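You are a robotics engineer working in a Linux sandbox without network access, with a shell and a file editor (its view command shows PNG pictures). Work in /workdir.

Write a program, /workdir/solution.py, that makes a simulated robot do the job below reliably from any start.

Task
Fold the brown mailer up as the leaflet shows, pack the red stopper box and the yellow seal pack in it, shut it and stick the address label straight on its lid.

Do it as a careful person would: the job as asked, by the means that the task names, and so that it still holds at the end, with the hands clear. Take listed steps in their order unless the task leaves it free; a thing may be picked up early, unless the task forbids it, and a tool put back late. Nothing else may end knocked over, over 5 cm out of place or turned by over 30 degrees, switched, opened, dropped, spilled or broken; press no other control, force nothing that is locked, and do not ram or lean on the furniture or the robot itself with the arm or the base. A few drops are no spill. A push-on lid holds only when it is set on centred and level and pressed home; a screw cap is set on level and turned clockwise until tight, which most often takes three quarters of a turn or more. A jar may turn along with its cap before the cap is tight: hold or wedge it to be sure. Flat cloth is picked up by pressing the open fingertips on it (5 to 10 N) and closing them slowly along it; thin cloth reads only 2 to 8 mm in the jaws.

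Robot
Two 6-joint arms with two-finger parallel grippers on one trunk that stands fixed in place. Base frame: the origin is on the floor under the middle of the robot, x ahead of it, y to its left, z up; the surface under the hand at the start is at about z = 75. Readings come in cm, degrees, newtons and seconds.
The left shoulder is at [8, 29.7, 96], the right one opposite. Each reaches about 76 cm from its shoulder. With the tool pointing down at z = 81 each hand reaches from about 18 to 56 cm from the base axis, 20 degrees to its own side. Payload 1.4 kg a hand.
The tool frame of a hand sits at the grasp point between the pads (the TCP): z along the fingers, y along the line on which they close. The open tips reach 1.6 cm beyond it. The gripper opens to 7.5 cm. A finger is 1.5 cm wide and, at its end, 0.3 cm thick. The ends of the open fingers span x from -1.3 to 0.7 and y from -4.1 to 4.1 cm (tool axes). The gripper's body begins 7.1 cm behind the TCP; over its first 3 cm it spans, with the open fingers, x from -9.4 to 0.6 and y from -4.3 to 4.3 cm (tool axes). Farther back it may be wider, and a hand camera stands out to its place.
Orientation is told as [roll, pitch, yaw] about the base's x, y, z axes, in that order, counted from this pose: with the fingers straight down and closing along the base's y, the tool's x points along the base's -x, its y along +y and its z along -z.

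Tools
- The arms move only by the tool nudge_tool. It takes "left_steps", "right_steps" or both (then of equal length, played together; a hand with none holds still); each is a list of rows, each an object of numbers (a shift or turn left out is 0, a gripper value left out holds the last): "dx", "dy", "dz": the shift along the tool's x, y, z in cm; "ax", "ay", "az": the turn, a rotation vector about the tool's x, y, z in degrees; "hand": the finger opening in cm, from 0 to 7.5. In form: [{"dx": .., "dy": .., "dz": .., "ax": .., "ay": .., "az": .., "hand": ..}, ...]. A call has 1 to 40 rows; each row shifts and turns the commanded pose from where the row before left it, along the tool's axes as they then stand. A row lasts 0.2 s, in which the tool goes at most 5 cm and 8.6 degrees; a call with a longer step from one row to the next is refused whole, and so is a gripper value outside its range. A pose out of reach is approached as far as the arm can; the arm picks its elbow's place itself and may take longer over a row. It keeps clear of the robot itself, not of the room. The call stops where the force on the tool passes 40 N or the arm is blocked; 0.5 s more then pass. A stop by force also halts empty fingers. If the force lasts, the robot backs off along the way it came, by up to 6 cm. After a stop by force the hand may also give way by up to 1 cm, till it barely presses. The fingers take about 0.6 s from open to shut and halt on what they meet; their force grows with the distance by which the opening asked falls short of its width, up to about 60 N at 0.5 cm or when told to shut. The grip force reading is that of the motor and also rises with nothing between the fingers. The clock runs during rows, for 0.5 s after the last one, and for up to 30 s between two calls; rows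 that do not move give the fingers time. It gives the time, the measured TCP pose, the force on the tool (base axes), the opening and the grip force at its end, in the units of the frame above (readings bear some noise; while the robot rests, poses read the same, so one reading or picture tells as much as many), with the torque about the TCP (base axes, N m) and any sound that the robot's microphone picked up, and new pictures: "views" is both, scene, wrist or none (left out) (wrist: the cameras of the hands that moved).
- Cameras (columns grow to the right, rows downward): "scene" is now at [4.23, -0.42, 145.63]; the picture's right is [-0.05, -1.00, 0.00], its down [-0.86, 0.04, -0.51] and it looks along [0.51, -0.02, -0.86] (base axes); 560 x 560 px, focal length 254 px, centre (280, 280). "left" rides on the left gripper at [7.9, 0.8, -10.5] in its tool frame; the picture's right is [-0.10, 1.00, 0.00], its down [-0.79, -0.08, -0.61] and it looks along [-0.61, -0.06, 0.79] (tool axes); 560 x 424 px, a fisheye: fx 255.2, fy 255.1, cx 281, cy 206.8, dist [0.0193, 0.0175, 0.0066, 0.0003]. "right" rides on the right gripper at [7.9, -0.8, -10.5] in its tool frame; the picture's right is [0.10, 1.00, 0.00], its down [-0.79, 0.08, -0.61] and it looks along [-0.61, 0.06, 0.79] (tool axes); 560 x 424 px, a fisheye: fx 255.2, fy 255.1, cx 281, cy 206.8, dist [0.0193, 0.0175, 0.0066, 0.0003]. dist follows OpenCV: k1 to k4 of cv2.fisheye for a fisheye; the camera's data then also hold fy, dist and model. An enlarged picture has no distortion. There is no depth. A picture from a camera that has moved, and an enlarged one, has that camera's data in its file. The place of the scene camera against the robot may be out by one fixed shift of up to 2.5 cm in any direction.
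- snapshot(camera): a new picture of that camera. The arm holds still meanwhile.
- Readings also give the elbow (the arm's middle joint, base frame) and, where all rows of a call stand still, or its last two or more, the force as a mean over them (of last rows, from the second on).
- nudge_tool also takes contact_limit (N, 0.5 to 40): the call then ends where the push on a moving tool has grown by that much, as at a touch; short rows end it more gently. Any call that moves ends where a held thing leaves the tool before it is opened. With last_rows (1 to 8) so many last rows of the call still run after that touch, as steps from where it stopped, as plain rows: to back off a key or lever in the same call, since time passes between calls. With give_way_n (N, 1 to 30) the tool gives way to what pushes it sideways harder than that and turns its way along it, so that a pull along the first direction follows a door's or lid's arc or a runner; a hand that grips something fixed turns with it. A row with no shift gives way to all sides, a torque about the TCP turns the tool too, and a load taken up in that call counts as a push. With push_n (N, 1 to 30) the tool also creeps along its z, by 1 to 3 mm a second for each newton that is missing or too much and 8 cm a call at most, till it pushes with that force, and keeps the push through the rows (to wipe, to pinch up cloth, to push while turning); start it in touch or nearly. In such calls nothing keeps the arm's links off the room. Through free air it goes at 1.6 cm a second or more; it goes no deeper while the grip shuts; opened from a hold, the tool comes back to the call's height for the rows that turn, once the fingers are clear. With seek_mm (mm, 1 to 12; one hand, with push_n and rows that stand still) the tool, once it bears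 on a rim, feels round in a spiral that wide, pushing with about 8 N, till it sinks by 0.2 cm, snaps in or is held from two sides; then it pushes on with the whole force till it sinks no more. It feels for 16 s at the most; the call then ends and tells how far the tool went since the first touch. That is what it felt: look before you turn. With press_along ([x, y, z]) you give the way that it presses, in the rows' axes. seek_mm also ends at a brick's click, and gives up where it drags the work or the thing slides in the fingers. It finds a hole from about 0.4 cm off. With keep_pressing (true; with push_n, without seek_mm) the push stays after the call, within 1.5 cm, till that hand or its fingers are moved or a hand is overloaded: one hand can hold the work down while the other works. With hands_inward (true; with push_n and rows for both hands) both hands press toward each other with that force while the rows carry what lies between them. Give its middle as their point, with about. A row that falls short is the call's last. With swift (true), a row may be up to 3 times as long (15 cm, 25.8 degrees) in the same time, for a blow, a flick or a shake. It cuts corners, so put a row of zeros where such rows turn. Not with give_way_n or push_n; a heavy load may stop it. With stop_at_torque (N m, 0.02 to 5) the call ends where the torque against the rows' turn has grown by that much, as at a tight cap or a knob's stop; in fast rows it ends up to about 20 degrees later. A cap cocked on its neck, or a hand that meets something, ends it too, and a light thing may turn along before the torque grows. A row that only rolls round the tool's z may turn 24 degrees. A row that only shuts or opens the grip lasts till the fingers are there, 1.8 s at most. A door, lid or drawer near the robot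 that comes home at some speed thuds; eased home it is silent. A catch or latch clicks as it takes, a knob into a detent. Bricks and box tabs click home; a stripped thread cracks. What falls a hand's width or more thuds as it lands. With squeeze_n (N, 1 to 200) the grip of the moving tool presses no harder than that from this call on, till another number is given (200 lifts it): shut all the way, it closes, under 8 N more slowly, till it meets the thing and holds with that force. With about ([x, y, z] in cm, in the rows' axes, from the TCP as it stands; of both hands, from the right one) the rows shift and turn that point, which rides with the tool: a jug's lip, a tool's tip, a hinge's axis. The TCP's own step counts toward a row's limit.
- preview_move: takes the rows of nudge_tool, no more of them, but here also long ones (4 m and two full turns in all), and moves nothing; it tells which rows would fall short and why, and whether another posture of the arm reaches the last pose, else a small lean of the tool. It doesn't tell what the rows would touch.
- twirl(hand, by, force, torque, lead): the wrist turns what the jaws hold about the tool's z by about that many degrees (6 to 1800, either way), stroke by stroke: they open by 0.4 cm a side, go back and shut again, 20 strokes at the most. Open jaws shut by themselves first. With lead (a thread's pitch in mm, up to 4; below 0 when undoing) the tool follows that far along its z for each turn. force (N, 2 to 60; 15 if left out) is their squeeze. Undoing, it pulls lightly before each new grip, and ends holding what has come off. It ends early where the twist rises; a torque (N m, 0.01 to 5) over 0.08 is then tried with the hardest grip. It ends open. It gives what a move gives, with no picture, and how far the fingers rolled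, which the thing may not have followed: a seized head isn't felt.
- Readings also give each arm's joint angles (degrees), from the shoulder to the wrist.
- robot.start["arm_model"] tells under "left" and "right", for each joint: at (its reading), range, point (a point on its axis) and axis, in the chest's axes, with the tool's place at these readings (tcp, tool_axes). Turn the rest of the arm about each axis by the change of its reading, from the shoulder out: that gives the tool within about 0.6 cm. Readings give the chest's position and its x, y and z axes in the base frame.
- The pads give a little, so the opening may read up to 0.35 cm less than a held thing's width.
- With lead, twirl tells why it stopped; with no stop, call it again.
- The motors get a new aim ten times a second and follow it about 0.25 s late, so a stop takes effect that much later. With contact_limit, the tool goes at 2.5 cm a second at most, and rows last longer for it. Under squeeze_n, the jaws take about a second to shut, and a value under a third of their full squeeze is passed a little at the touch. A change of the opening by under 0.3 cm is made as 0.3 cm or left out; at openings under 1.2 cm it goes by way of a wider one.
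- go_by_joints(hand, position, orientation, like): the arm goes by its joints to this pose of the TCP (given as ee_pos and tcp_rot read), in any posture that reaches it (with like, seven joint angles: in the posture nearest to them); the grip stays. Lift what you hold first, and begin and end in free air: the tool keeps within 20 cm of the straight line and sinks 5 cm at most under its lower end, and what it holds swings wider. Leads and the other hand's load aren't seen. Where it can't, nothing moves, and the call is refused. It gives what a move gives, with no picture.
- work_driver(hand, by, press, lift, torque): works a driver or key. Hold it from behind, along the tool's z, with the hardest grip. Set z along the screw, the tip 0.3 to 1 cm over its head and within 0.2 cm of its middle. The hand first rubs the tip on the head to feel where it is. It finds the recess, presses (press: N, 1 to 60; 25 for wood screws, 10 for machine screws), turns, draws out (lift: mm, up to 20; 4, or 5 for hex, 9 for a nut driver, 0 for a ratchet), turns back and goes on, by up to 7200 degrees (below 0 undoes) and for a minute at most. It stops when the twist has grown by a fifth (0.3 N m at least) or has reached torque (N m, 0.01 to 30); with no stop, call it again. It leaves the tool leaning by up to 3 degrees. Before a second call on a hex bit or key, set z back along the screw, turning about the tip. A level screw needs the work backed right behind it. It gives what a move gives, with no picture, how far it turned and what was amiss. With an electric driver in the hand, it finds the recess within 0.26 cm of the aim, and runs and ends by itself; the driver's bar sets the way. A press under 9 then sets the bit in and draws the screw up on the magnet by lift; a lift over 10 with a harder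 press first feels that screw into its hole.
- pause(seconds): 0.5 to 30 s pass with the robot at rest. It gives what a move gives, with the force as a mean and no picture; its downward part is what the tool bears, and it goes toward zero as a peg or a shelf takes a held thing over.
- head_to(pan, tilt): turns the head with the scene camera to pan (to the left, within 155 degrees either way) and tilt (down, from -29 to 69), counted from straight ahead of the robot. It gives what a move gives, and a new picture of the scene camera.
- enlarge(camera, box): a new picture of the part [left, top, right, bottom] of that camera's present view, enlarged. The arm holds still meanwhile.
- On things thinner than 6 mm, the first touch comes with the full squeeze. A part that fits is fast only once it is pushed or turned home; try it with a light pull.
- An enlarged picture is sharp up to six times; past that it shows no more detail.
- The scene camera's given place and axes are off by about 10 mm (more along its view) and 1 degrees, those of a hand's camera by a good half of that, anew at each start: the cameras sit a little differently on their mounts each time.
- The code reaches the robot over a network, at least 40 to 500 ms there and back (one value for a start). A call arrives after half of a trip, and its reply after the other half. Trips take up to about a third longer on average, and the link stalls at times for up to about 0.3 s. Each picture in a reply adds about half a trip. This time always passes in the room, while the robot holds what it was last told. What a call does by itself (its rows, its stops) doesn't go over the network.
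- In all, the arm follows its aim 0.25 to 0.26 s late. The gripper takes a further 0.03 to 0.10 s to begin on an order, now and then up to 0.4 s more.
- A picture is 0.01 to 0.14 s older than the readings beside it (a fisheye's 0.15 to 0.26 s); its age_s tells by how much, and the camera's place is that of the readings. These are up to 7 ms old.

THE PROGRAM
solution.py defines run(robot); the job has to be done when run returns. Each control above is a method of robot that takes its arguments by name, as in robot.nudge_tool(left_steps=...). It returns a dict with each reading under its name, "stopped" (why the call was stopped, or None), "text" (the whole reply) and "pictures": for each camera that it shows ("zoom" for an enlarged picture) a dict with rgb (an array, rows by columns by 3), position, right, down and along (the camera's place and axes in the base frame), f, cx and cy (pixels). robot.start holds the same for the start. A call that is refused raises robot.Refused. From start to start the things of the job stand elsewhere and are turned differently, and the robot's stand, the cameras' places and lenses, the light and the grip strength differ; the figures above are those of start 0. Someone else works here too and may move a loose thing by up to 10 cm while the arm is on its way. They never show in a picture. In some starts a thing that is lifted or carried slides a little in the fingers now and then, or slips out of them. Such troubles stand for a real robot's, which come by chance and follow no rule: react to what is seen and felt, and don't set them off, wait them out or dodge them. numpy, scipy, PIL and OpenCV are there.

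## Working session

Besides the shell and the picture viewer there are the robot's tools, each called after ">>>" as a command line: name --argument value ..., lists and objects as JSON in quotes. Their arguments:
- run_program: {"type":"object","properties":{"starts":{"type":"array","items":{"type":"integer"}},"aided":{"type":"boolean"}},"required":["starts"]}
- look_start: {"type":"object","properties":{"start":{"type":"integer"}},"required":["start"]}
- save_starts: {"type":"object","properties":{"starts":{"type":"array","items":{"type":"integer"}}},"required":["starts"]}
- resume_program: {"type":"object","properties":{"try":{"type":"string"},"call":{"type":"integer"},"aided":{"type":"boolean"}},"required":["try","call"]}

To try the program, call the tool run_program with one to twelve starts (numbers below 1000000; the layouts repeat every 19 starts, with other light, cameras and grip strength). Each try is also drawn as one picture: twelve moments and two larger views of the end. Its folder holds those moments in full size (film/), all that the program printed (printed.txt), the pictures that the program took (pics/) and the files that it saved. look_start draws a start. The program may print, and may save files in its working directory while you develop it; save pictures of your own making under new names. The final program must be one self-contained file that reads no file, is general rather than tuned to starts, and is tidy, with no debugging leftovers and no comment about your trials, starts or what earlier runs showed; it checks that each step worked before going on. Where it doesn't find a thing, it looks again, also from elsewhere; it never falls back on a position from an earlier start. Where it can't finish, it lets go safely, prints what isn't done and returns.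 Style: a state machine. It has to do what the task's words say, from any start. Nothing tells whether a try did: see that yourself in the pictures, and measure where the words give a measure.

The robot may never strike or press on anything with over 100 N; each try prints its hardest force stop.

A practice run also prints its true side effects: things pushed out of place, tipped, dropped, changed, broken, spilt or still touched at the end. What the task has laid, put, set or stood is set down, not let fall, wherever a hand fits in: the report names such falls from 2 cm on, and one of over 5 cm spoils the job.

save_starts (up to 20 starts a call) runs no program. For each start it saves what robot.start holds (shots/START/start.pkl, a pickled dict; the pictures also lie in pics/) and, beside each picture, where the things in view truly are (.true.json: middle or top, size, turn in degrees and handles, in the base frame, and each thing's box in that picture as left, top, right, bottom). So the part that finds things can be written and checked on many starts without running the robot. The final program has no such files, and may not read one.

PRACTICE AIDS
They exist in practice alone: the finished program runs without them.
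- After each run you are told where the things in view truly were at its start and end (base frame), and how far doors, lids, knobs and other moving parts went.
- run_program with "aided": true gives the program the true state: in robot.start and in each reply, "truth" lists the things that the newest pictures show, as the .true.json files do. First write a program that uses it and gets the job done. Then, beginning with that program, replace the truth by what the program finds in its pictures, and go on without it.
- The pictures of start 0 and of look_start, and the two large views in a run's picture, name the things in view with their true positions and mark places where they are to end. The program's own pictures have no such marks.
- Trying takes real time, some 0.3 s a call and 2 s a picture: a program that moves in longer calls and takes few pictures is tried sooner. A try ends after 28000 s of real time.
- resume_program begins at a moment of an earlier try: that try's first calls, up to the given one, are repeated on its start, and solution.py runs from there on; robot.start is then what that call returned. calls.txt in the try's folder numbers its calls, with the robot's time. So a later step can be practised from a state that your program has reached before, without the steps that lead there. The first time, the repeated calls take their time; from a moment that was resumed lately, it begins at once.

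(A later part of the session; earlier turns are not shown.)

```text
truly, at the start (base frame, cm): brown mailer middle [44.3, 1.6, 75.1], turned 158.0 degrees; red stopper box middle [55.6, 21.4, 76.4], turned -169.0 degrees; brown mailer inside top [44.1, 1.2, 75.3], turned 158.0 degrees; yellow seal pack middle [39.7, 36.7, 75.9], turned 28.0 degrees; address label middle [55.5, -35.9, 82.5], turned -112.0 degrees; brown mailer right front ear middle [36.5, 15.1, 75.1], turned to -0.0 degrees (shut 90.0, open 0.0); brown mailer right back ear middle [29.3, -2.6, 75.1], turned to 0.0 degrees (shut 90.0, open 0.0); brown mailer right lid wing middle [26.5, -12.0, 75.1], turned to 0.0 degrees (shut 90.0, open 0.0); brown mailer right outer wall middle [31.8, 6.7, 75.1], turned to 0.0 degrees (shut 90.0, open 0.0); brown mailer right wall top middle [28.2, 8.1, 75.1], turned to 0.0 degrees (shut 90.0, open 0.0); brown mailer right inner wall middle [24.7, 9.5, 75.1], turned to 0.0 degrees (shut 90.0, open 0.0); brown mailer back wall middle [40.6, -7.4, 75.1], turned to -0.0 degrees (shut 90.0, open 0.0); brown mailer front wall middle [47.9, 10.6, 75.1], turned to 0.0 degrees (shut 90.0, open 0.0); brown mailer lid middle [37.0, -16.2, 75.1], turned to -0.0 degrees (shut 90.0, open 0.0); brown mailer tuck flap middle [33.6, -24.7, 75.1], turned to -0.0 degrees (shut 90.0, open 0.0); brown mailer left lid wing middle [47.6, -20.5, 75.1], turned to 0.0 degrees (shut 90.0, open 0.0)
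truly, at the end (base frame, cm): brown mailer middle [38.4, 7.9, 75.2], turned -113.0 degrees; red stopper box middle [55.6, 33.6, 76.4], turned -156.0 degrees; brown mailer inside top [38.8, 7.7, 75.3], turned -113.0 degrees; yellow seal pack middle [31.2, 36.3, 75.9], turned 54.0 degrees; address label middle [55.5, -35.9, 82.5], turned -112.0 degrees; brown mailer left front ear middle [34.3, 22.9, 75.2], turned to 0.0 degrees (shut 90.0, open 0.0); brown mailer left inner wall middle [46.5, 27.4, 75.2], turned to 0.0 degrees (shut 90.0, open 0.0); brown mailer left wall top middle [45.1, 23.8, 75.2], turned to 0.2 degrees (shut 90.0, open 0.0); brown mailer left outer wall middle [43.6, 20.2, 75.2], turned to -0.0 degrees (shut 90.0, open 0.0); brown mailer front wall middle [29.5, 11.6, 75.2], turned to -0.0 degrees (shut 90.0, open 0.0); brown mailer right inner wall middle [30.3, -11.6, 75.2], turned to 0.0 degrees (shut 90.0, open 0.0); red scrap tray middle [46.5, -62.0, 76.7], turned -90.0 degrees; brown mailer right wall top middle [31.7, -8.1, 75.2], turned to 0.1 degrees (shut 90.0, open 0.0); label feeder middle [59.3, -37.4, 78.7], turned -112.0 degrees; brown mailer right outer wall middle [33.2, -4.5, 75.2], turned to 0.2 degrees (shut 90.0, open 0.0)
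truly, parts that move: brown mailer right front ear turns from 90 (shut) to 0 (open) degrees: -0 at the start, -0.1 to 0.4 on the way, 0.4 at the end; brown mailer right back ear turns from 90 (shut) to 0 (open) degrees: 0 at the start, 0 to 0.1 on the way, 0.1 at the end; brown mailer right lid wing turns from 90 (shut) to 0 (open) degrees: 0 at the start, 0 to 0.5 on the way, 0.5 at the end; brown mailer right outer wall turns from 90 (shut) to 0 (open) degrees: 0 at the start, 0 to 0.2 on the way, 0.2 at the end; brown mailer right wall top turns from 90 (shut) to 0 (open) degrees: 0 at the start, 0 to 0.1 on the way, 0.1 at the end; brown mailer right inner wall turns from 90 (shut) to 0 (open) degrees: 0 at the start, 0 to 0 on the way, 0 at the end; brown mailer back wall turns from 90 (shut) to 0 (open) degrees: -0 at the start, -0.1 to -0 on the way, -0 at the end; brown mailer front wall turns from 90 (shut) to 0 (open) degrees: 0 at the start, 0 to 0.2 on the way, -0 at the end

start 962: the program ran to its end; ended at 302 s after 136 calls; force stops 0; side effects: none; picture: runs/048_start962/film.png
truly, at the start (base frame, cm): brown mailer middle [43.9, -4.7, 75.1], turned 141.0 degrees; red stopper box middle [39.8, 24.1, 76.4], turned 167.0 degrees; brown mailer inside top [43.7, -5.0, 75.3], turned 141.0 degrees; yellow seal pack middle [62.0, 17.2, 75.9], turned -81.0 degrees; address label middle [50.8, -35.2, 82.5], turned -81.0 degrees; brown mailer lid middle [31.7, -19.6, 75.1], turned to -0.0 degrees (shut 90.0, open 0.0); brown mailer right lid wing middle [22.9, -12.4, 75.1], turned to 0.0 degrees (shut 90.0, open 0.0); brown mailer back wall middle [37.8, -12.2, 75.1], turned to -0.0 degrees (shut 90.0, open 0.0); brown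 mailer right back ear middle [28.4, -4.3, 75.1], turned to 0.0 degrees (shut 90.0, open 0.0); brown mailer tuck flap middle [25.9, -26.6, 75.1], turned to -0.0 degrees (shut 90.0, open 0.0); brown mailer right inner wall middle [27.6, 8.7, 75.1], turned to 0.0 degrees (shut 90.0, open 0.0); brown mailer left lid wing middle [40.5, -26.8, 75.1], turned to 0.0 degrees (shut 90.0, open 0.0); brown mailer right wall top middle [30.6, 6.3, 75.1], turned to 0.0 degrees (shut 90.0, open 0.0); brown mailer right outer wall middle [33.6, 3.8, 75.1], turned to 0.0 degrees (shut 90.0, open 0.0); brown mailer left back ear middle [47.3, -19.9, 75.1], turned to 0.0 degrees (shut 90.0, open 0.0); brown mailer right front ear middle [40.6, 10.5, 75.1], turned to -0.0 degrees (shut 90.0, open 0.0)
truly, at the end (base frame, cm): brown mailer middle [38.3, 2.9, 75.2], turned -107.0 degrees; red stopper box middle [52.1, 30.1, 76.4], turned 145.0 degrees; brown mailer inside top [38.7, 2.8, 75.3], turned -107.0 degrees; yellow seal pack middle [65.4, 29.0, 75.9], turned -42.0 degrees; address label middle [50.8, -35.2, 82.5], turned -81.0 degrees; brown mailer left front ear middle [32.7, 17.4, 75.2], turned to 0.0 degrees (shut 90.0, open 0.0); brown mailer right inner wall middle [32.2, -17.3, 75.2], turned to 0.0 degrees (shut 90.0, open 0.0); brown mailer left inner wall middle [44.4, 23.1, 75.2], turned to 0.0 degrees (shut 90.0, open 0.0); brown mailer right wall top middle [33.3, -13.6, 75.2], turned to 0.1 degrees (shut 90.0, open 0.0); brown mailer left wall top middle [43.3, 19.5, 75.2], turned to 0.1 degrees (shut 90.0, open 0.0); label feeder middle [54.8, -34.5, 78.7], turned -81.0 degrees; brown mailer left outer wall middle [42.1, 15.7, 75.2], turned to -0.0 degrees (shut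 90.0, open 0.0); brown mailer right outer wall middle [34.5, -9.9, 75.2], turned to 0.0 degrees (shut 90.0, open 0.0); brown mailer right front ear middle [25.6, -6.1, 75.2], turned to 0.8 degrees (shut 90.0, open 0.0); brown mailer front wall middle [29.0, 5.7, 75.2], turned to 0.0 degrees (shut 90.0, open 0.0); brown mailer right back ear middle [44.0, -11.6, 75.2], turned to 0.2 degrees (shut 90.0, open 0.0)
truly, parts that move: brown mailer lid turns from 90 (shut) to 0 (open) degrees: -0 at the start, -0 to 0.1 on the way, -0 at the end; brown mailer right lid wing turns from 90 (shut) to 0 (open) degrees: 0 at the start, 0 to 0.1 on the way, 0.1 at the end; brown mailer back wall turns from 90 (shut) to 0 (open) degrees: -0 at the start, -0 to 0.1 on the way, -0 at the end; brown mailer right back ear turns from 90 (shut) to 0 (open) degrees: 0 at the start, 0 to 0.2 on the way, 0.2 at the end; brown mailer tuck flap turns from 90 (shut) to 0 (open) degrees: -0 at the start, -0 to -0 on the way, 0 at the end; brown mailer right inner wall turns from 90 (shut) to 0 (open) degrees: 0 at the start, 0 to 0 on the way, 0 at the end; brown mailer left lid wing turns from 90 (shut) to 0 (open) degrees: 0 at the start, 0 to 0.1 on the way, 0.1 at the end; brown mailer right wall top turns from 90 (shut) to 0 (open) degrees: 0 at the start, 0 to 0.2 on the way, 0.1 at the end

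start 582: the program ran to its end; ended at 240 s after 129 calls; force stops 0; side effects: none; picture: runs/048_start582/film.png
truly, at the start (base frame, cm): brown mailer middle [43.9, -4.7, 75.1], turned 141.0 degrees; red stopper box middle [39.8, 24.1, 76.4], turned 167.0 degrees; brown mailer inside top [43.7, -5.0, 75.3], turned 141.0 degrees; yellow seal pack middle [62.0, 17.2, 75.9], turned -81.0 degrees; address label middle [50.8, -35.2, 82.5], turned -81.0 degrees; brown mailer lid middle [31.7, -19.6, 75.1], turned to -0.0 degrees (shut 90.0, open 0.0); brown mailer right lid wing middle [22.9, -12.4, 75.1], turned to 0.0 degrees (shut 90.0, open 0.0); brown mailer back wall middle [37.8, -12.2, 75.1], turned to -0.0 degrees (shut 90.0, open 0.0); brown mailer right inner wall middle [27.6, 8.7, 75.1], turned to 0.0 degrees (shut 90.0, open 0.0); brown mailer tuck flap middle [25.9, -26.6, 75.1], turned to -0.0 degrees (shut 90.0, open 0.0); brown mailer right wall top middle [30.6, 6.3, 75.1], turned to 0.0 degrees (shut 90.0, open 0.0); brown mailer right back ear middle [28.4, -4.3, 75.1], turned to 0.0 degrees (shut 90.0, open 0.0); brown mailer right outer wall middle [33.6, 3.8, 75.1], turned to 0.0 degrees (shut 90.0, open 0.0); brown mailer left lid wing middle [40.5, -26.8, 75.1], turned to 0.0 degrees (shut 90.0, open 0.0); brown mailer right front ear middle [40.6, 10.5, 75.1], turned to -0.0 degrees (shut 90.0, open 0.0); brown mailer left back ear middle [47.3, -19.9, 75.1], turned to 0.0 degrees (shut 90.0, open 0.0)
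truly, at the end (base frame, cm): brown mailer middle [36.6, 1.8, 75.1], turned -90.0 degrees; red stopper box middle [51.8, 31.0, 76.4], turned 152.0 degrees; brown mailer inside top [37.0, 1.8, 75.3], turned -90.0 degrees; yellow seal pack middle [65.5, 29.0, 75.9], turned -41.0 degrees; address label middle [50.8, -35.2, 82.5], turned -81.0 degrees; brown mailer left inner wall middle [36.5, 22.9, 75.2], turned to 0.0 degrees (shut 90.0, open 0.0); brown mailer left wall top middle [36.5, 19.1, 75.2], turned to 0.1 degrees (shut 90.0, open 0.0); brown mailer right inner wall middle [36.8, -19.3, 75.2], turned to -0.0 degrees (shut 90.0, open 0.0); brown mailer left front ear middle [27.0, 14.0, 75.2], turned to 0.0 degrees (shut 90.0, open 0.0); brown mailer left outer wall middle [36.5, 15.2, 75.2], turned to 0.0 degrees (shut 90.0, open 0.0); brown mailer right wall top middle [36.7, -15.5, 75.2], turned to 0.2 degrees (shut 90.0, open 0.0); brown mailer right front ear middle [27.1, -10.5, 75.2], turned to 0.4 degrees (shut 90.0, open 0.0); label feeder middle [54.8, -34.5, 78.7], turned -81.0 degrees; brown mailer right outer wall middle [36.7, -11.6, 75.2], turned to 0.0 degrees (shut 90.0, open 0.0); brown mailer left back ear middle [46.1, 14.1, 75.2], turned to 0.1 degrees (shut 90.0, open 0.0)
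truly, parts that move: brown mailer lid turns from 90 (shut) to 0 (open) degrees: -0 at the start, -0 to -0 on the way, 0 at the end; brown mailer right lid wing turns from 90 (shut) to 0 (open) degrees: 0 at the start, 0 to 0.1 on the way, 0.1 at the end; brown mailer back wall turns from 90 (shut) to 0 (open) degrees: -0 at the start, -0 to 0.1 on the way, -0 at the end; brown mailer right inner wall turns from 90 (shut) to 0 (open) degrees: 0 at the start, 0 to 0 on the way, -0 at the end; brown mailer tuck flap turns from 90 (shut) to 0 (open) degrees: -0 at the start, -0 to -0 on the way, 0 at the end; brown mailer right wall top turns from 90 (shut) to 0 (open) degrees: 0 at the start, 0 to 0.2 on the way, 0.2 at the end; brown mailer right back ear turns from 90 (shut) to 0 (open) degrees: 0 at the start, 0 to 0.4 on the way, 0.1 at the end; brown mailer right outer wall turns from 90 (shut) to 0 (open) degrees: 0 at the start, 0 to 0.5 on the way, 0 at the end

start 392: the program ran to its end; ended at 278 s after 126 calls; force stops 0; side effects: none; picture: runs/048_start392/film.png
truly, at the start (base frame, cm): brown mailer middle [43.9, -4.7, 75.1], turned 141.0 degrees; red stopper box middle [39.8, 24.1, 76.4], turned 167.0 degrees; brown mailer inside top [43.7, -5.0, 75.3], turned 141.0 degrees; yellow seal pack middle [62.0, 17.2, 75.9], turned -81.0 degrees; address label middle [50.8, -35.2, 82.5], turned -81.0 degrees; brown mailer lid middle [31.7, -19.6, 75.1], turned to -0.0 degrees (shut 90.0, open 0.0); brown mailer right inner wall middle [27.6, 8.7, 75.1], turned to 0.0 degrees (shut 90.0, open 0.0); brown mailer right wall top middle [30.6, 6.3, 75.1], turned to 0.0 degrees (shut 90.0, open 0.0); brown mailer back wall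 middle [37.8, -12.2, 75.1], turned to -0.0 degrees (shut 90.0, open 0.0); brown mailer left lid wing middle [40.5, -26.8, 75.1], turned to 0.0 degrees (shut 90.0, open 0.0); brown mailer right front ear middle [40.6, 10.5, 75.1], turned to -0.0 degrees (shut 90.0, open 0.0); brown mailer tuck flap middle [25.9, -26.6, 75.1], turned to -0.0 degrees (shut 90.0, open 0.0); brown mailer right outer wall middle [33.6, 3.8, 75.1], turned to 0.0 degrees (shut 90.0, open 0.0); brown mailer right lid wing middle [22.9, -12.4, 75.1], turned to 0.0 degrees (shut 90.0, open 0.0); brown mailer left back ear middle [47.3, -19.9, 75.1], turned to 0.0 degrees (shut 90.0, open 0.0); brown mailer right back ear middle [28.4, -4.3, 75.1], turned to 0.0 degrees (shut 90.0, open 0.0)
truly, at the end (base frame, cm): brown mailer middle [37.9, 2.2, 75.2], turned -97.0 degrees; red stopper box middle [66.9, 29.0, 76.4], turned -161.0 degrees; brown mailer inside top [38.3, 2.2, 75.3], turned -97.0 degrees; yellow seal pack middle [53.9, 31.0, 75.9], turned 14.0 degrees; address label middle [50.8, -35.2, 82.5], turned -81.0 degrees; brown mailer left inner wall middle [40.4, 23.2, 75.2], turned to 0.1 degrees (shut 90.0, open 0.0); brown mailer left front ear middle [29.9, 15.5, 75.2], turned to -0.0 degrees (shut 90.0, open 0.0); brown mailer right inner wall middle [35.4, -18.8, 75.2], turned to 0.0 degrees (shut 90.0, open 0.0); brown mailer left wall top middle [40.0, 19.4, 75.2], turned to 0.1 degrees (shut 90.0, open 0.0); brown mailer right wall top middle [35.9, -15.0, 75.2], turned to 0.1 degrees (shut 90.0, open 0.0); brown mailer left outer wall middle [39.5, 15.5, 75.2], turned to -0.0 degrees (shut 90.0, open 0.0); label feeder middle [54.8, -34.5, 78.7], turned -81.0 degrees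; brown mailer right front ear middle [27.0, -8.8, 75.2], turned to 0.1 degrees (shut 90.0, open 0.0); brown mailer right outer wall middle [36.3, -11.1, 75.2], turned to -0.0 degrees (shut 90.0, open 0.0); brown mailer front wall middle [28.3, 3.4, 75.2], turned to 0.0 degrees (shut 90.0, open 0.0); brown mailer left back ear middle [48.9, 13.2, 75.2], turned to 0.0 degrees (shut 90.0, open 0.0)
truly, parts that move: brown mailer lid turns from 90 (shut) to 0 (open) degrees: -0 at the start, -0 to -0 on the way, -0 at the end; brown mailer right inner wall turns from 90 (shut) to 0 (open) degrees: 0 at the start, 0 to 0 on the way, 0 at the end; brown mailer right wall top turns from 90 (shut) to 0 (open) degrees: 0 at the start, 0 to 0.1 on the way, 0.1 at the end; brown mailer back wall turns from 90 (shut) to 0 (open) degrees: -0 at the start, -0.1 to -0 on the way, -0 at the end; brown mailer left lid wing turns from 90 (shut) to 0 (open) degrees: 0 at the start, 0 to 0.2 on the way, 0.1 at the end; brown mailer right front ear turns from 90 (shut) to 0 (open) degrees: -0 at the start, -0 to 0.1 on the way, 0.1 at the end; brown mailer tuck flap turns from 90 (shut) to 0 (open) degrees: -0 at the start, -0 to -0 on the way, 0 at the end; brown mailer right outer wall turns from 90 (shut) to 0 (open) degrees: 0 at the start, 0 to 0 on the way, -0 at the end

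start 958: the program ran to its end; ended at 123 s after 62 calls; force stops 0; side effects: none; picture: runs/048_start958/film.png
truly, at the start (base frame, cm): brown mailer middle [43.3, -5.8, 75.1], turned -43.0 degrees; red stopper box middle [46.4, 30.1, 76.4], turned -48.0 degrees; brown mailer inside top [43.6, -5.5, 75.3], turned -43.0 degrees; yellow seal pack middle [63.4, 29.9, 75.9], turned -147.0 degrees; address label middle [45.5, -36.3, 82.5], turned -79.0 degrees; brown mailer left inner wall middle [27.8, 8.5, 75.1], turned to 0.0 degrees (shut 90.0, open 0.0); brown mailer left wall top middle [30.6, 5.9, 75.1], turned to 0.0 degrees (shut 90.0, open 0.0); brown mailer left outer wall middle [33.5, 3.3, 75.1], turned to 0.0 degrees (shut 90.0, open 0.0); brown mailer left back ear middle [40.8, 9.5, 75.1], turned to 0.0 degrees (shut 90.0, open 0.0); brown mailer left lid wing middle [48.1, 16.1, 75.1], turned to 0.0 degrees (shut 90.0, open 0.0); brown mailer left front ear middle [27.8, -4.5, 75.1], turned to -0.0 degrees (shut 90.0, open 0.0); brown mailer back wall middle [49.9, 1.3, 75.1], turned to -0.0 degrees (shut 90.0, open 0.0); brown mailer lid middle [56.4, 8.3, 75.1], turned to -0.0 degrees (shut 90.0, open 0.0); brown mailer front wall middle [36.8, -12.9, 75.1], turned to 0.0 degrees (shut 90.0, open 0.0); label feeder middle [49.5, -35.5, 78.7], turned -79.0 degrees; brown mailer tuck flap middle [62.6, 15.1, 75.1], turned to -0.0 degrees (shut 90.0, open 0.0)
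truly, at the end (base frame, cm): brown mailer middle [36.2, 2.6, 75.2], turned -91.0 degrees; red stopper box middle [48.1, 34.6, 76.4], turned -34.0 degrees; brown mailer inside top [36.6, 2.6, 75.3], turned -91.0 degrees; yellow seal pack middle [63.4, 29.9, 75.9], turned -147.0 degrees; address label middle [45.5, -36.3, 82.5], turned -79.0 degrees; brown mailer left inner wall middle [36.7, 23.7, 75.2], turned to 0.0 degrees (shut 90.0, open 0.0); brown mailer left wall top middle [36.6, 19.9, 75.2], turned to 0.0 degrees (shut 90.0, open 0.0); label feeder middle [49.5, -35.5, 78.7], turned -79.0 degrees; brown mailer right inner wall middle [35.7, -18.5, 75.2], turned to 0.0 degrees (shut 90.0, open 0.0); brown mailer left front ear middle [26.9, 15.1, 75.2], turned to 0.0 degrees (shut 90.0, open 0.0); brown mailer left outer wall middle [36.5, 16.0, 75.2], turned to 0.0 degrees (shut 90.0, open 0.0); brown mailer right wall top middle [35.8, -14.7, 75.2], turned to 0.0 degrees (shut 90.0, open 0.0); brown mailer right front ear middle [26.3, -9.4, 75.2], turned to 0.0 degrees (shut 90.0, open 0.0); brown mailer right outer wall middle [35.9, -10.8, 75.2], turned to -0.0 degrees (shut 90.0, open 0.0); brown mailer left back ear middle [46.0, 14.6, 75.2], turned to 0.1 degrees (shut 90.0, open 0.0); red scrap tray middle [51.5, -62.0, 76.7], turned -90.0 degrees
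truly, parts that move: brown mailer left inner wall turns from 90 (shut) to 0 (open) degrees: 0 at the start, 0 to 0 on the way, 0 at the end; brown mailer left wall top turns from 90 (shut) to 0 (open) degrees: 0 at the start, 0 to 0 on the way, 0 at the end; brown mailer left outer wall turns from 90 (shut) to 0 (open) degrees: 0 at the start, 0 to 0 on the way, 0 at the end; brown mailer left back ear turns from 90 (shut) to 0 (open) degrees: 0 at the start, 0 to 0.1 on the way, 0.1 at the end; brown mailer left lid wing turns from 90 (shut) to 0 (open) degrees: 0 at the start, 0 to 0 on the way, 0 at the end; brown mailer left front ear turns from 90 (shut) to 0 (open) degrees: -0 at the start, -0 to -0 on the way, 0 at the end; brown mailer back wall turns from 90 (shut) to 0 (open) degrees: -0 at the start, -0 to -0 on the way, -0 at the end; brown mailer lid turns from 90 (shut) to 0 (open) degrees: -0 at the start, -0 to -0 on the way, -0 at the end

start 761: the program ran to its end; ended at 95 s after 45 calls; force stops 0; side effects: none; picture: runs/048_start761/film.png
truly, at the start (base frame, cm): brown mailer middle [42.8, 10.3, 75.1], turned -58.0 degrees; red stopper box middle [39.3, 44.2, 76.4], turned 102.0 degrees; brown mailer inside top [43.1, 10.5, 75.3], turned -58.0 degrees; yellow seal pack middle [56.3, 44.5, 75.9], turned 173.0 degrees; address label middle [57.1, -29.1, 82.5], turned -114.0 degrees; brown mailer front wall middle [34.6, 5.2, 75.1], turned to 0.0 degrees (shut 90.0, open 0.0); brown mailer right front ear middle [41.2, -5.1, 75.1], turned to -0.0 degrees (shut 90.0, open 0.0); brown mailer left front ear middle [28.2, 15.6, 75.1], turned to -0.0 degrees (shut 90.0, open 0.0); brown mailer right outer wall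 middle [49.9, -1.0, 75.1], turned to 0.0 degrees (shut 90.0, open 0.0); brown mailer right wall top middle [52.0, -4.3, 75.1], turned to 0.0 degrees (shut 90.0, open 0.0); brown mailer left inner wall middle [31.6, 28.2, 75.1], turned to 0.0 degrees (shut 90.0, open 0.0); brown mailer left outer wall middle [35.7, 21.7, 75.1], turned to 0.0 degrees (shut 90.0, open 0.0); brown mailer right inner wall middle [54.0, -7.6, 75.1], turned to 0.0 degrees (shut 90.0, open 0.0); brown mailer left wall top middle [33.6, 25.0, 75.1], turned to 0.0 degrees (shut 90.0, open 0.0); brown mailer back wall middle [51.0, 15.5, 75.1], turned to -0.0 degrees (shut 90.0, open 0.0); brown mailer right back ear middle [57.4, 5.0, 75.1], turned to 0.0 degrees (shut 90.0, open 0.0)
truly, at the end (base frame, cm): brown mailer middle [36.3, 2.4, 75.1], turned -90.0 degrees; red stopper box middle [39.3, 44.2, 76.4], turned 102.0 degrees; brown mailer inside top [36.7, 2.4, 75.3], turned -90.0 degrees; yellow seal pack middle [56.3, 44.5, 75.9], turned 173.0 degrees; address label middle [57.1, -29.1, 82.5], turned -114.0 degrees; brown mailer left inner wall middle [36.2, 23.6, 75.2], turned to 0.0 degrees (shut 90.0, open 0.0); brown mailer left wall top middle [36.2, 19.7, 75.2], turned to 0.1 degrees (shut 90.0, open 0.0); brown mailer left front ear middle [26.6, 14.6, 75.2], turned to 0.1 degrees (shut 90.0, open 0.0); brown mailer right inner wall middle [36.4, -18.7, 75.2], turned to 0.0 degrees (shut 90.0, open 0.0); brown mailer left outer wall middle [36.2, 15.8, 75.1], turned to 0.0 degrees (shut 90.0, open 0.0); brown mailer right wall top middle [36.4, -14.8, 75.2], turned to 0.0 degrees (shut 90.0, open 0.0); brown mailer right front ear middle [26.8, -9.9, 75.2], turned to 0.0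 degrees (shut 90.0, open 0.0); red scrap tray middle [51.5, -52.0, 76.7], turned -90.0 degrees; brown mailer right outer wall middle [36.3, -11.0, 75.2], turned to 0.0 degrees (shut 90.0, open 0.0); brown mailer left back ear middle [45.8, 14.7, 75.2], turned to 0.0 degrees (shut 90.0, open 0.0)
truly, parts that move: brown mailer front wall turns from 90 (shut) to 0 (open) degrees: 0 at the start, 0 to 0.1 on the way, 0.1 at the end; brown mailer right front ear turns from 90 (shut) to 0 (open) degrees: -0 at the start, -0 to 0.1 on the way, 0 at the end; brown mailer left front ear turns from 90 (shut) to 0 (open) degrees: -0 at the start, -0 to 0.1 on the way, 0.1 at the end; brown mailer right outer wall turns from 90 (shut) to 0 (open) degrees: 0 at the start, 0 to 0 on the way, 0 at the end; brown mailer right wall top turns from 90 (shut) to 0 (open) degrees: 0 at the start, 0 to 0 on the way, 0 at the end; brown mailer left inner wall turns from 90 (shut) to 0 (open) degrees: 0 at the start, 0 to 0 on the way, 0 at the end; brown mailer left outer wall turns from 90 (shut) to 0 (open) degrees: 0 at the start, 0 to 0 on the way, 0 at the end; brown mailer right inner wall turns from 90 (shut) to 0 (open) degrees: 0 at the start, 0 to 0 on the way, 0 at the end

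start 965: the program ran to its end; ended at 135 s after 61 calls; force stops 0; side effects: none; picture: runs/048_start965/film.png
truly, at the start (base frame, cm): brown mailer middle [39.4, 16.7, 75.1], turned -61.0 degrees; red stopper box middle [24.4, 46.2, 76.4], turned 148.0 degrees; brown mailer inside top [39.7, 16.9, 75.3], turned -61.0 degrees; yellow seal pack middle [50.8, 46.7, 75.9], turned -82.0 degrees; address label middle [36.4, -29.4, 82.5], turned -95.0 degrees; brown mailer right front ear middle [37.0, 1.3, 75.1], turned to -0.0 degrees (shut 90.0, open 0.0); brown mailer front wall middle [30.9, 11.9, 75.1], turned to 0.0 degrees (shut 90.0, open 0.0); brown mailer left wall top middle [30.9, 31.7, 75.1], turned to 0.0 degrees (shut 90.0, open 0.0); brown mailer left outer wall middle [32.8, 28.3, 75.1], turned to 0.0 degrees (shut 90.0, open 0.0); brown mailer left front ear middle [25.0, 22.6, 75.1], turned to -0.0 degrees (shut 90.0, open 0.0); brown mailer left inner wall middle [29.0, 35.0, 75.1], turned to 0.0 degrees (shut 90.0, open 0.0); brown mailer right outer wall middle [45.9, 5.0, 75.1], turned to 0.0 degrees (shut 90.0, open 0.0); brown mailer left back ear middle [41.7, 32.0, 75.1], turned to 0.0 degrees (shut 90.0, open 0.0); brown mailer right wall top middle [47.8, 1.6, 75.1], turned to 0.0 degrees (shut 90.0, open 0.0); brown mailer right inner wall middle [49.7, -1.7, 75.1], turned to 0.0 degrees (shut 90.0, open 0.0); brown mailer back wall middle [47.8, 21.4, 75.1], turned to -0.0 degrees (shut 90.0, open 0.0)
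truly, at the end (base frame, cm): brown mailer middle [37.8, 3.2, 75.2], turned -84.0 degrees; red stopper box middle [24.4, 46.2, 76.4], turned 148.0 degrees; brown mailer inside top [38.2, 3.3, 75.3], turned -84.0 degrees; yellow seal pack middle [48.8, 46.8, 75.9], turned 20.0 degrees; address label middle [36.4, -29.4, 82.5], turned -95.0 degrees; label feeder middle [40.4, -29.8, 78.7], turned -95.0 degrees; brown mailer left inner wall middle [35.7, 24.2, 75.2], turned to 0.0 degrees (shut 90.0, open 0.0); red scrap tray middle [41.5, -52.0, 76.7], turned -90.0 degrees; brown mailer left wall top middle [36.1, 20.4, 75.2], turned to 0.0 degrees (shut 90.0, open 0.0); brown mailer left front ear middle [27.1, 14.5, 75.2], turned to 0.1 degrees (shut 90.0, open 0.0); brown mailer left outer wall middle [36.5, 16.5, 75.1], turned to -0.0 degrees (shut 90.0, open 0.0); brown mailer right inner wall middle [39.9, -17.8, 75.2], turned to 0.0 degrees (shut 90.0, open 0.0); brown mailer right front ear middle [29.5, -9.9, 75.2], turned to 0.0 degrees (shut 90.0, open 0.0); brown mailer right wall top middle [39.5, -14.0, 75.1], turned to 0.0 degrees (shut 90.0, open 0.0); brown mailer left back ear middle [46.1, 16.4, 75.2], turned to 0.0 degrees (shut 90.0, open 0.0); brown mailer right outer wall middle [39.2, -10.1, 75.1], turned to -0.0 degrees (shut 90.0, open 0.0)
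truly, parts that move: brown mailer right front ear turns from 90 (shut) to 0 (open) degrees: -0 at the start, -0 to 0.4 on the way, 0 at the end; brown mailer front wall turns from 90 (shut) to 0 (open) degrees: 0 at the start, 0 to 0 on the way, 0 at the end; brown mailer left wall top turns from 90 (shut) to 0 (open) degrees: 0 at the start, 0 to 0.1 on the way, 0 at the end; brown mailer left outer wall turns from 90 (shut) to 0 (open) degrees: 0 at the start, 0 to 0 on the way, -0 at the end; brown mailer left front ear turns from 90 (shut) to 0 (open) degrees: -0 at the start, -0 to 0.1 on the way, 0.1 at the end; brown mailer left inner wall turns from 90 (shut) to 0 (open) degrees: 0 at the start, 0 to 0 on the way, 0 at the end; brown mailer right outer wall turns from 90 (shut) to 0 (open) degrees: 0 at the start, 0 to 0 on the way, -0 at the end; brown mailer left back ear turns from 90 (shut) to 0 (open) degrees: 0 at the start, 0 to 0 on the way, 0 at the end

start 966: the program ran to its end; ended at 106 s after 55 calls; force stops 0; side effects: none; picture: runs/048_start966/film.png
truly, at the start (base frame, cm): brown mailer middle [43.1, -3.4, 75.1], turned -90.0 degrees; red stopper box middle [47.8, 32.6, 76.4], turned -5.0 degrees; brown mailer inside top [43.5, -3.4, 75.3], turned -90.0 degrees; yellow seal pack middle [66.3, 35.9, 75.9], turned 152.0 degrees; address label middle [50.5, -35.8, 82.5], turned -76.0 degrees; brown mailer left front ear middle [33.5, 8.8, 75.1], turned to -0.0 degrees (shut 90.0, open 0.0); brown mailer right front ear middle [33.5, -15.7, 75.1], turned to -0.0 degrees (shut 90.0, open 0.0); brown mailer left wall top middle [43.1, 13.8, 75.1], turned to 0.0 degrees (shut 90.0, open 0.0); brown mailer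 left inner wall middle [43.1, 17.7, 75.1], turned to 0.0 degrees (shut 90.0, open 0.0); brown mailer front wall middle [33.4, -3.4, 75.1], turned to 0.0 degrees (shut 90.0, open 0.0); brown mailer left outer wall middle [43.1, 10.0, 75.1], turned to 0.0 degrees (shut 90.0, open 0.0); brown mailer right outer wall middle [43.0, -16.8, 75.1], turned to 0.0 degrees (shut 90.0, open 0.0); brown mailer right wall top middle [43.0, -20.7, 75.1], turned to 0.0 degrees (shut 90.0, open 0.0); brown mailer right inner wall middle [43.0, -24.6, 75.1], turned to 0.0 degrees (shut 90.0, open 0.0); brown mailer left back ear middle [52.7, 8.8, 75.1], turned to 0.0 degrees (shut 90.0, open 0.0); brown mailer right back ear middle [52.6, -15.7, 75.1], turned to 0.0 degrees (shut 90.0, open 0.0)
truly, at the end (base frame, cm): brown mailer middle [35.8, 0.4, 75.2], turned -89.0 degrees; red stopper box middle [45.3, 37.8, 76.4], turned 1.0 degrees; brown mailer inside top [36.2, 0.4, 75.3], turned -89.0 degrees; yellow seal pack middle [66.3, 35.9, 75.9], turned 152.0 degrees; address label middle [50.5, -35.8, 82.5], turned -76.0 degrees; brown mailer left inner wall middle [35.4, 21.5, 75.2], turned to 0.0 degrees (shut 90.0, open 0.0); brown mailer right inner wall middle [36.2, -20.7, 75.2], turned to 0.0 degrees (shut 90.0, open 0.0); brown mailer left wall top middle [35.4, 17.7, 75.2], turned to 0.0 degrees (shut 90.0, open 0.0); brown mailer right wall top middle [36.1, -16.9, 75.2], turned to 0.0 degrees (shut 90.0, open 0.0); brown mailer left front ear middle [26.0, 12.5, 75.2], turned to 0.0 degrees (shut 90.0, open 0.0); brown mailer right front ear middle [26.4, -12.0, 75.2], turned to 0.0 degrees (shut 90.0, open 0.0); brown mailer left outer wall middle [35.5, 13.8,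 75.2], turned to 0.0 degrees (shut 90.0, open 0.0); label feeder middle [54.4, -34.8, 78.7], turned -76.0 degrees; brown mailer right outer wall middle [36.0, -13.0, 75.2], turned to 0.0 degrees (shut 90.0, open 0.0); brown mailer left back ear middle [45.1, 12.9, 75.2], turned to 0.1 degrees (shut 90.0, open 0.0); brown mailer right back ear middle [45.6, -11.7, 75.2], turned to 0.3 degrees (shut 90.0, open 0.0)
truly, parts that move: brown mailer left front ear turns from 90 (shut) to 0 (open) degrees: -0 at the start, -0 to -0 on the way, 0 at the end; brown mailer right front ear turns from 90 (shut) to 0 (open) degrees: -0 at the start, -0 to -0 on the way, 0 at the end; brown mailer left wall top turns from 90 (shut) to 0 (open) degrees: 0 at the start, 0 to 0 on the way, 0 at the end; brown mailer left inner wall turns from 90 (shut) to 0 (open) degrees: 0 at the start, 0 to 0 on the way, 0 at the end; brown mailer front wall turns from 90 (shut) to 0 (open) degrees: 0 at the start, 0 to 0 on the way, 0 at the end; brown mailer left outer wall turns from 90 (shut) to 0 (open) degrees: 0 at the start, 0 to 0 on the way, 0 at the end; brown mailer right outer wall turns from 90 (shut) to 0 (open) degrees: 0 at the start, 0 to 0 on the way, 0 at the end; brown mailer right wall top turns from 90 (shut) to 0 (open) degrees: 0 at the start, 0 to 0 on the way, 0 at the end
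Trouble in fold_back_ears: the red stopper box has been moved
```

```bash
cd /workdir/runs; for s in 953 763 962 392 965 966; do echo "== $s"; grep -E "shove|stretch|TROUBLE|!!" 048_start$s/log.txt | cut -c1-130; done; cat /tmp/l0.out
```

```text
== 953
28 shove (('front', -1), ('wing', 1)) [38.9,0.6,-89.8]
52 stretch [40.2,0.9,-95.3] [1.7,0.3,3.6] [-0.6,0.0,0.1] [-1.3,0.5,-0.0]
54 stretch [38.9,0.6,-89.8] [1.5,0.2,4.5] [-0.6,0.1,0.1] [-1.5,0.5,0.0]
58 shove (('front', 1), ('tuck', -1)) [36.9,9.6,-15.7]
79 stretch [39.6,2.1,-69.3] [1.3,-0.1,4.4] [-0.3,-0.1,0.0] [-0.8,-0.0,-0.1]
81 stretch [38.7,4.6,-51.4] [1.2,-0.6,2.0] [-0.6,0.5,-0.1] [-0.7,0.0,-0.1]
83 stretch [37.8,7.1,-33.6] [1.2,-0.4,0.4] [-0.7,0.4,-0.1] [-0.1,0.3,0.0]
85 stretch [36.9,9.6,-15.7] [1.0,-0.4,-0.6] [-0.8,0.4,-0.2] [-0.6,0.7,0.3]
== 763
28 shove (('front', -1), ('wing', 1)) [38.8,0.7,-89.5]
52 stretch [40.1,0.9,-95.1] [1.6,0.5,4.3] [-0.5,-0.0,-0.0] [-1.2,0.4,-0.1]
54 stretch [38.8,0.7,-89.5] [1.3,0.5,5.6] [-0.5,0.1,0.0] [-1.6,0.4,-0.1]
58 shove (('front', 1), ('tuck', -1)) [36.8,9.6,-15.5]
79 stretch [39.5,2.1,-68.5] [0.7,-0.1,7.9] [0.4,-0.1,-0.0] [-0.7,-0.1,-0.2]
81 stretch [38.6,4.6,-50.9] [0.8,-0.4,2.3] [-0.3,0.4,-0.1] [-0.6,-0.0,-0.1]
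83 stretch [37.7,7.1,-33.2] [0.1,0.1,4.7] [0.5,0.1,-0.2] [-0.4,-0.6,0.0]
85 stretch [36.8,9.6,-15.5] [0.4,-2.0,-7.7] [-3.1,1.8,-0.2] [1.4,6.9,0.3]
== 962
28 shove (('front', -1), ('wing', 1)) [43.7,-3.8,-121.9]
70 stretch [43.7,-3.8,-121.9] [1.1,0.7,-1.4] [-1.0,-0.4,0.0] [0.9,-0.5,-0.3]
74 shove (('front', -1), ('wing', 1)) [42.9,15.3,-109.7]
83 stretch [44.1,3.8,-118.1] [1.1,0.3,1.1] [-0.8,0.1,-0.0] [-0.4,0.2,-0.2]
85 stretch [43.4,10.7,-113.1] [1.5,0.4,1.2] [-0.9,0.1,0.0] [-0.4,0.3,-0.1]
87 stretch [42.9,15.3,-109.7] [1.7,-0.7,0.3] [-0.9,0.2,0.0] [-1.0,1.2,0.1]
94 shove (('front', -1), ('wing', 1)) [39.6,4.4,-70.2]
106 stretch [42.3,10.3,-93.0] [1.4,0.0,-4.4] [-0.5,-0.3,0.1] [-0.2,0.1,-0.1]
108 stretch [40.3,5.8,-75.9] [1.4,-0.3,0.0] [-0.3,0.3,0.1] [-0.7,-0.0,-0.1]
110 stretch [39.6,4.4,-70.2] [1.3,-0.5,1.0] [-0.3,0.3,0.1] [-0.6,0.1,-0.0]
114 shove (('front', 1), ('back', -1)) [35.0,2.0,0.0]
126 stretch [39.4,3.4,-51.8] [0.3,0.6,0.4] [-0.3,-0.0,-0.1] [0.1,-1.1,-0.1]
128 stretch [37.9,2.9,-34.6] [1.1,0.3,2.4] [-0.5,0.0,-0.1] [-0.1,-0.6,-0.2]
130 stretch [36.5,2.5,-17.3] [2.5,0.3,2.7] [-0.7,-0.1,-0.1] [-0.4,-0.2,-0.2]
== 392
28 shove (('front', -1), ('back', 1)) [43.4,-4.6,-123.8]
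71 stretch [43.4,-4.6,-123.8] [0.6,0.5,-3.1] [-0.9,-0.5,-0.0] [-0.2,-0.1,-0.2]
75 shove (('front', -1), ('wing', 1)) [41.7,6.9,-92.6]
84 stretch [42.9,1.4,-109.7] [2.0,0.6,2.7] [-0.9,-0.2,-0.0] [-0.7,0.4,-0.2]
86 stretch [41.7,6.9,-92.6] [2.4,-1.9,-3.4] [-0.9,-0.1,-0.0] [-1.3,3.3,0.3]
90 shove (('front', -1), ('wing', 1)) [41.7,6.9,-74.0]
99 stretch [42.3,6.4,-79.5] [1.0,-0.1,0.9] [-0.4,0.1,0.1] [-1.9,-0.2,-0.0]
101 stretch [41.7,6.9,-74.0] [1.3,-0.6,-1.4] [-0.5,0.1,0.1] [-1.9,1.6,0.3]
105 shove (('front', 1), ('back', -1)) [35.0,2.0,0.0]
114 stretch [41.2,5.3,-57.7] [-0.4,0.7,2.0] [0.4,-0.4,-0.1] [-0.2,-1.0,-0.1]
116 stretch [39.4,4.3,-40.4] [0.4,0.6,-2.1] [-0.6,-0.1,-0.1] [0.6,-1.6,-0.1]
118 stretch [37.5,3.3,-23.1] [1.3,0.3,-1.5] [-0.8,-0.1,-0.1] [0.5,-0.9,-0.2]
120 stretch [35.6,2.3,-5.8] [3.0,0.1,1.1] [-0.9,-0.1,-0.1] [-0.5,-0.1,-0.2]
== 965
28 shove (('back', 1), ('front', -1)) [36.0,3.0,5.0]
53 stretch [37.6,9.8,17.5] [1.6,0.4,1.0] [-0.4,-0.1,-0.2] [-1.7,-0.8,0.1]
55 stretch [36.0,3.0,5.0] [2.2,0.3,-0.3] [-0.5,-0.3,-0.2] [-2.1,-0.7,0.1]
== 966
28 shove (('wing', 1), ('wing', -1)) [35.0,2.0,0.0]
33 TROUBLE the red stopper box has been moved 
38 shove (('wing', 1), ('wing', -1)) [35.0,2.0,0.0]
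47 stretch [37.0,0.7,-0.1] [0.5,-1.4,1.4] [-0.8,0.5,-0.1] [-0.8,1.6,0.0]
49 stretch [35.0,2.0,0.0] [0.9,-1.4,0.2] [-0.9,0.6,-0.0] [-0.8,1.7,0.1]
177
```

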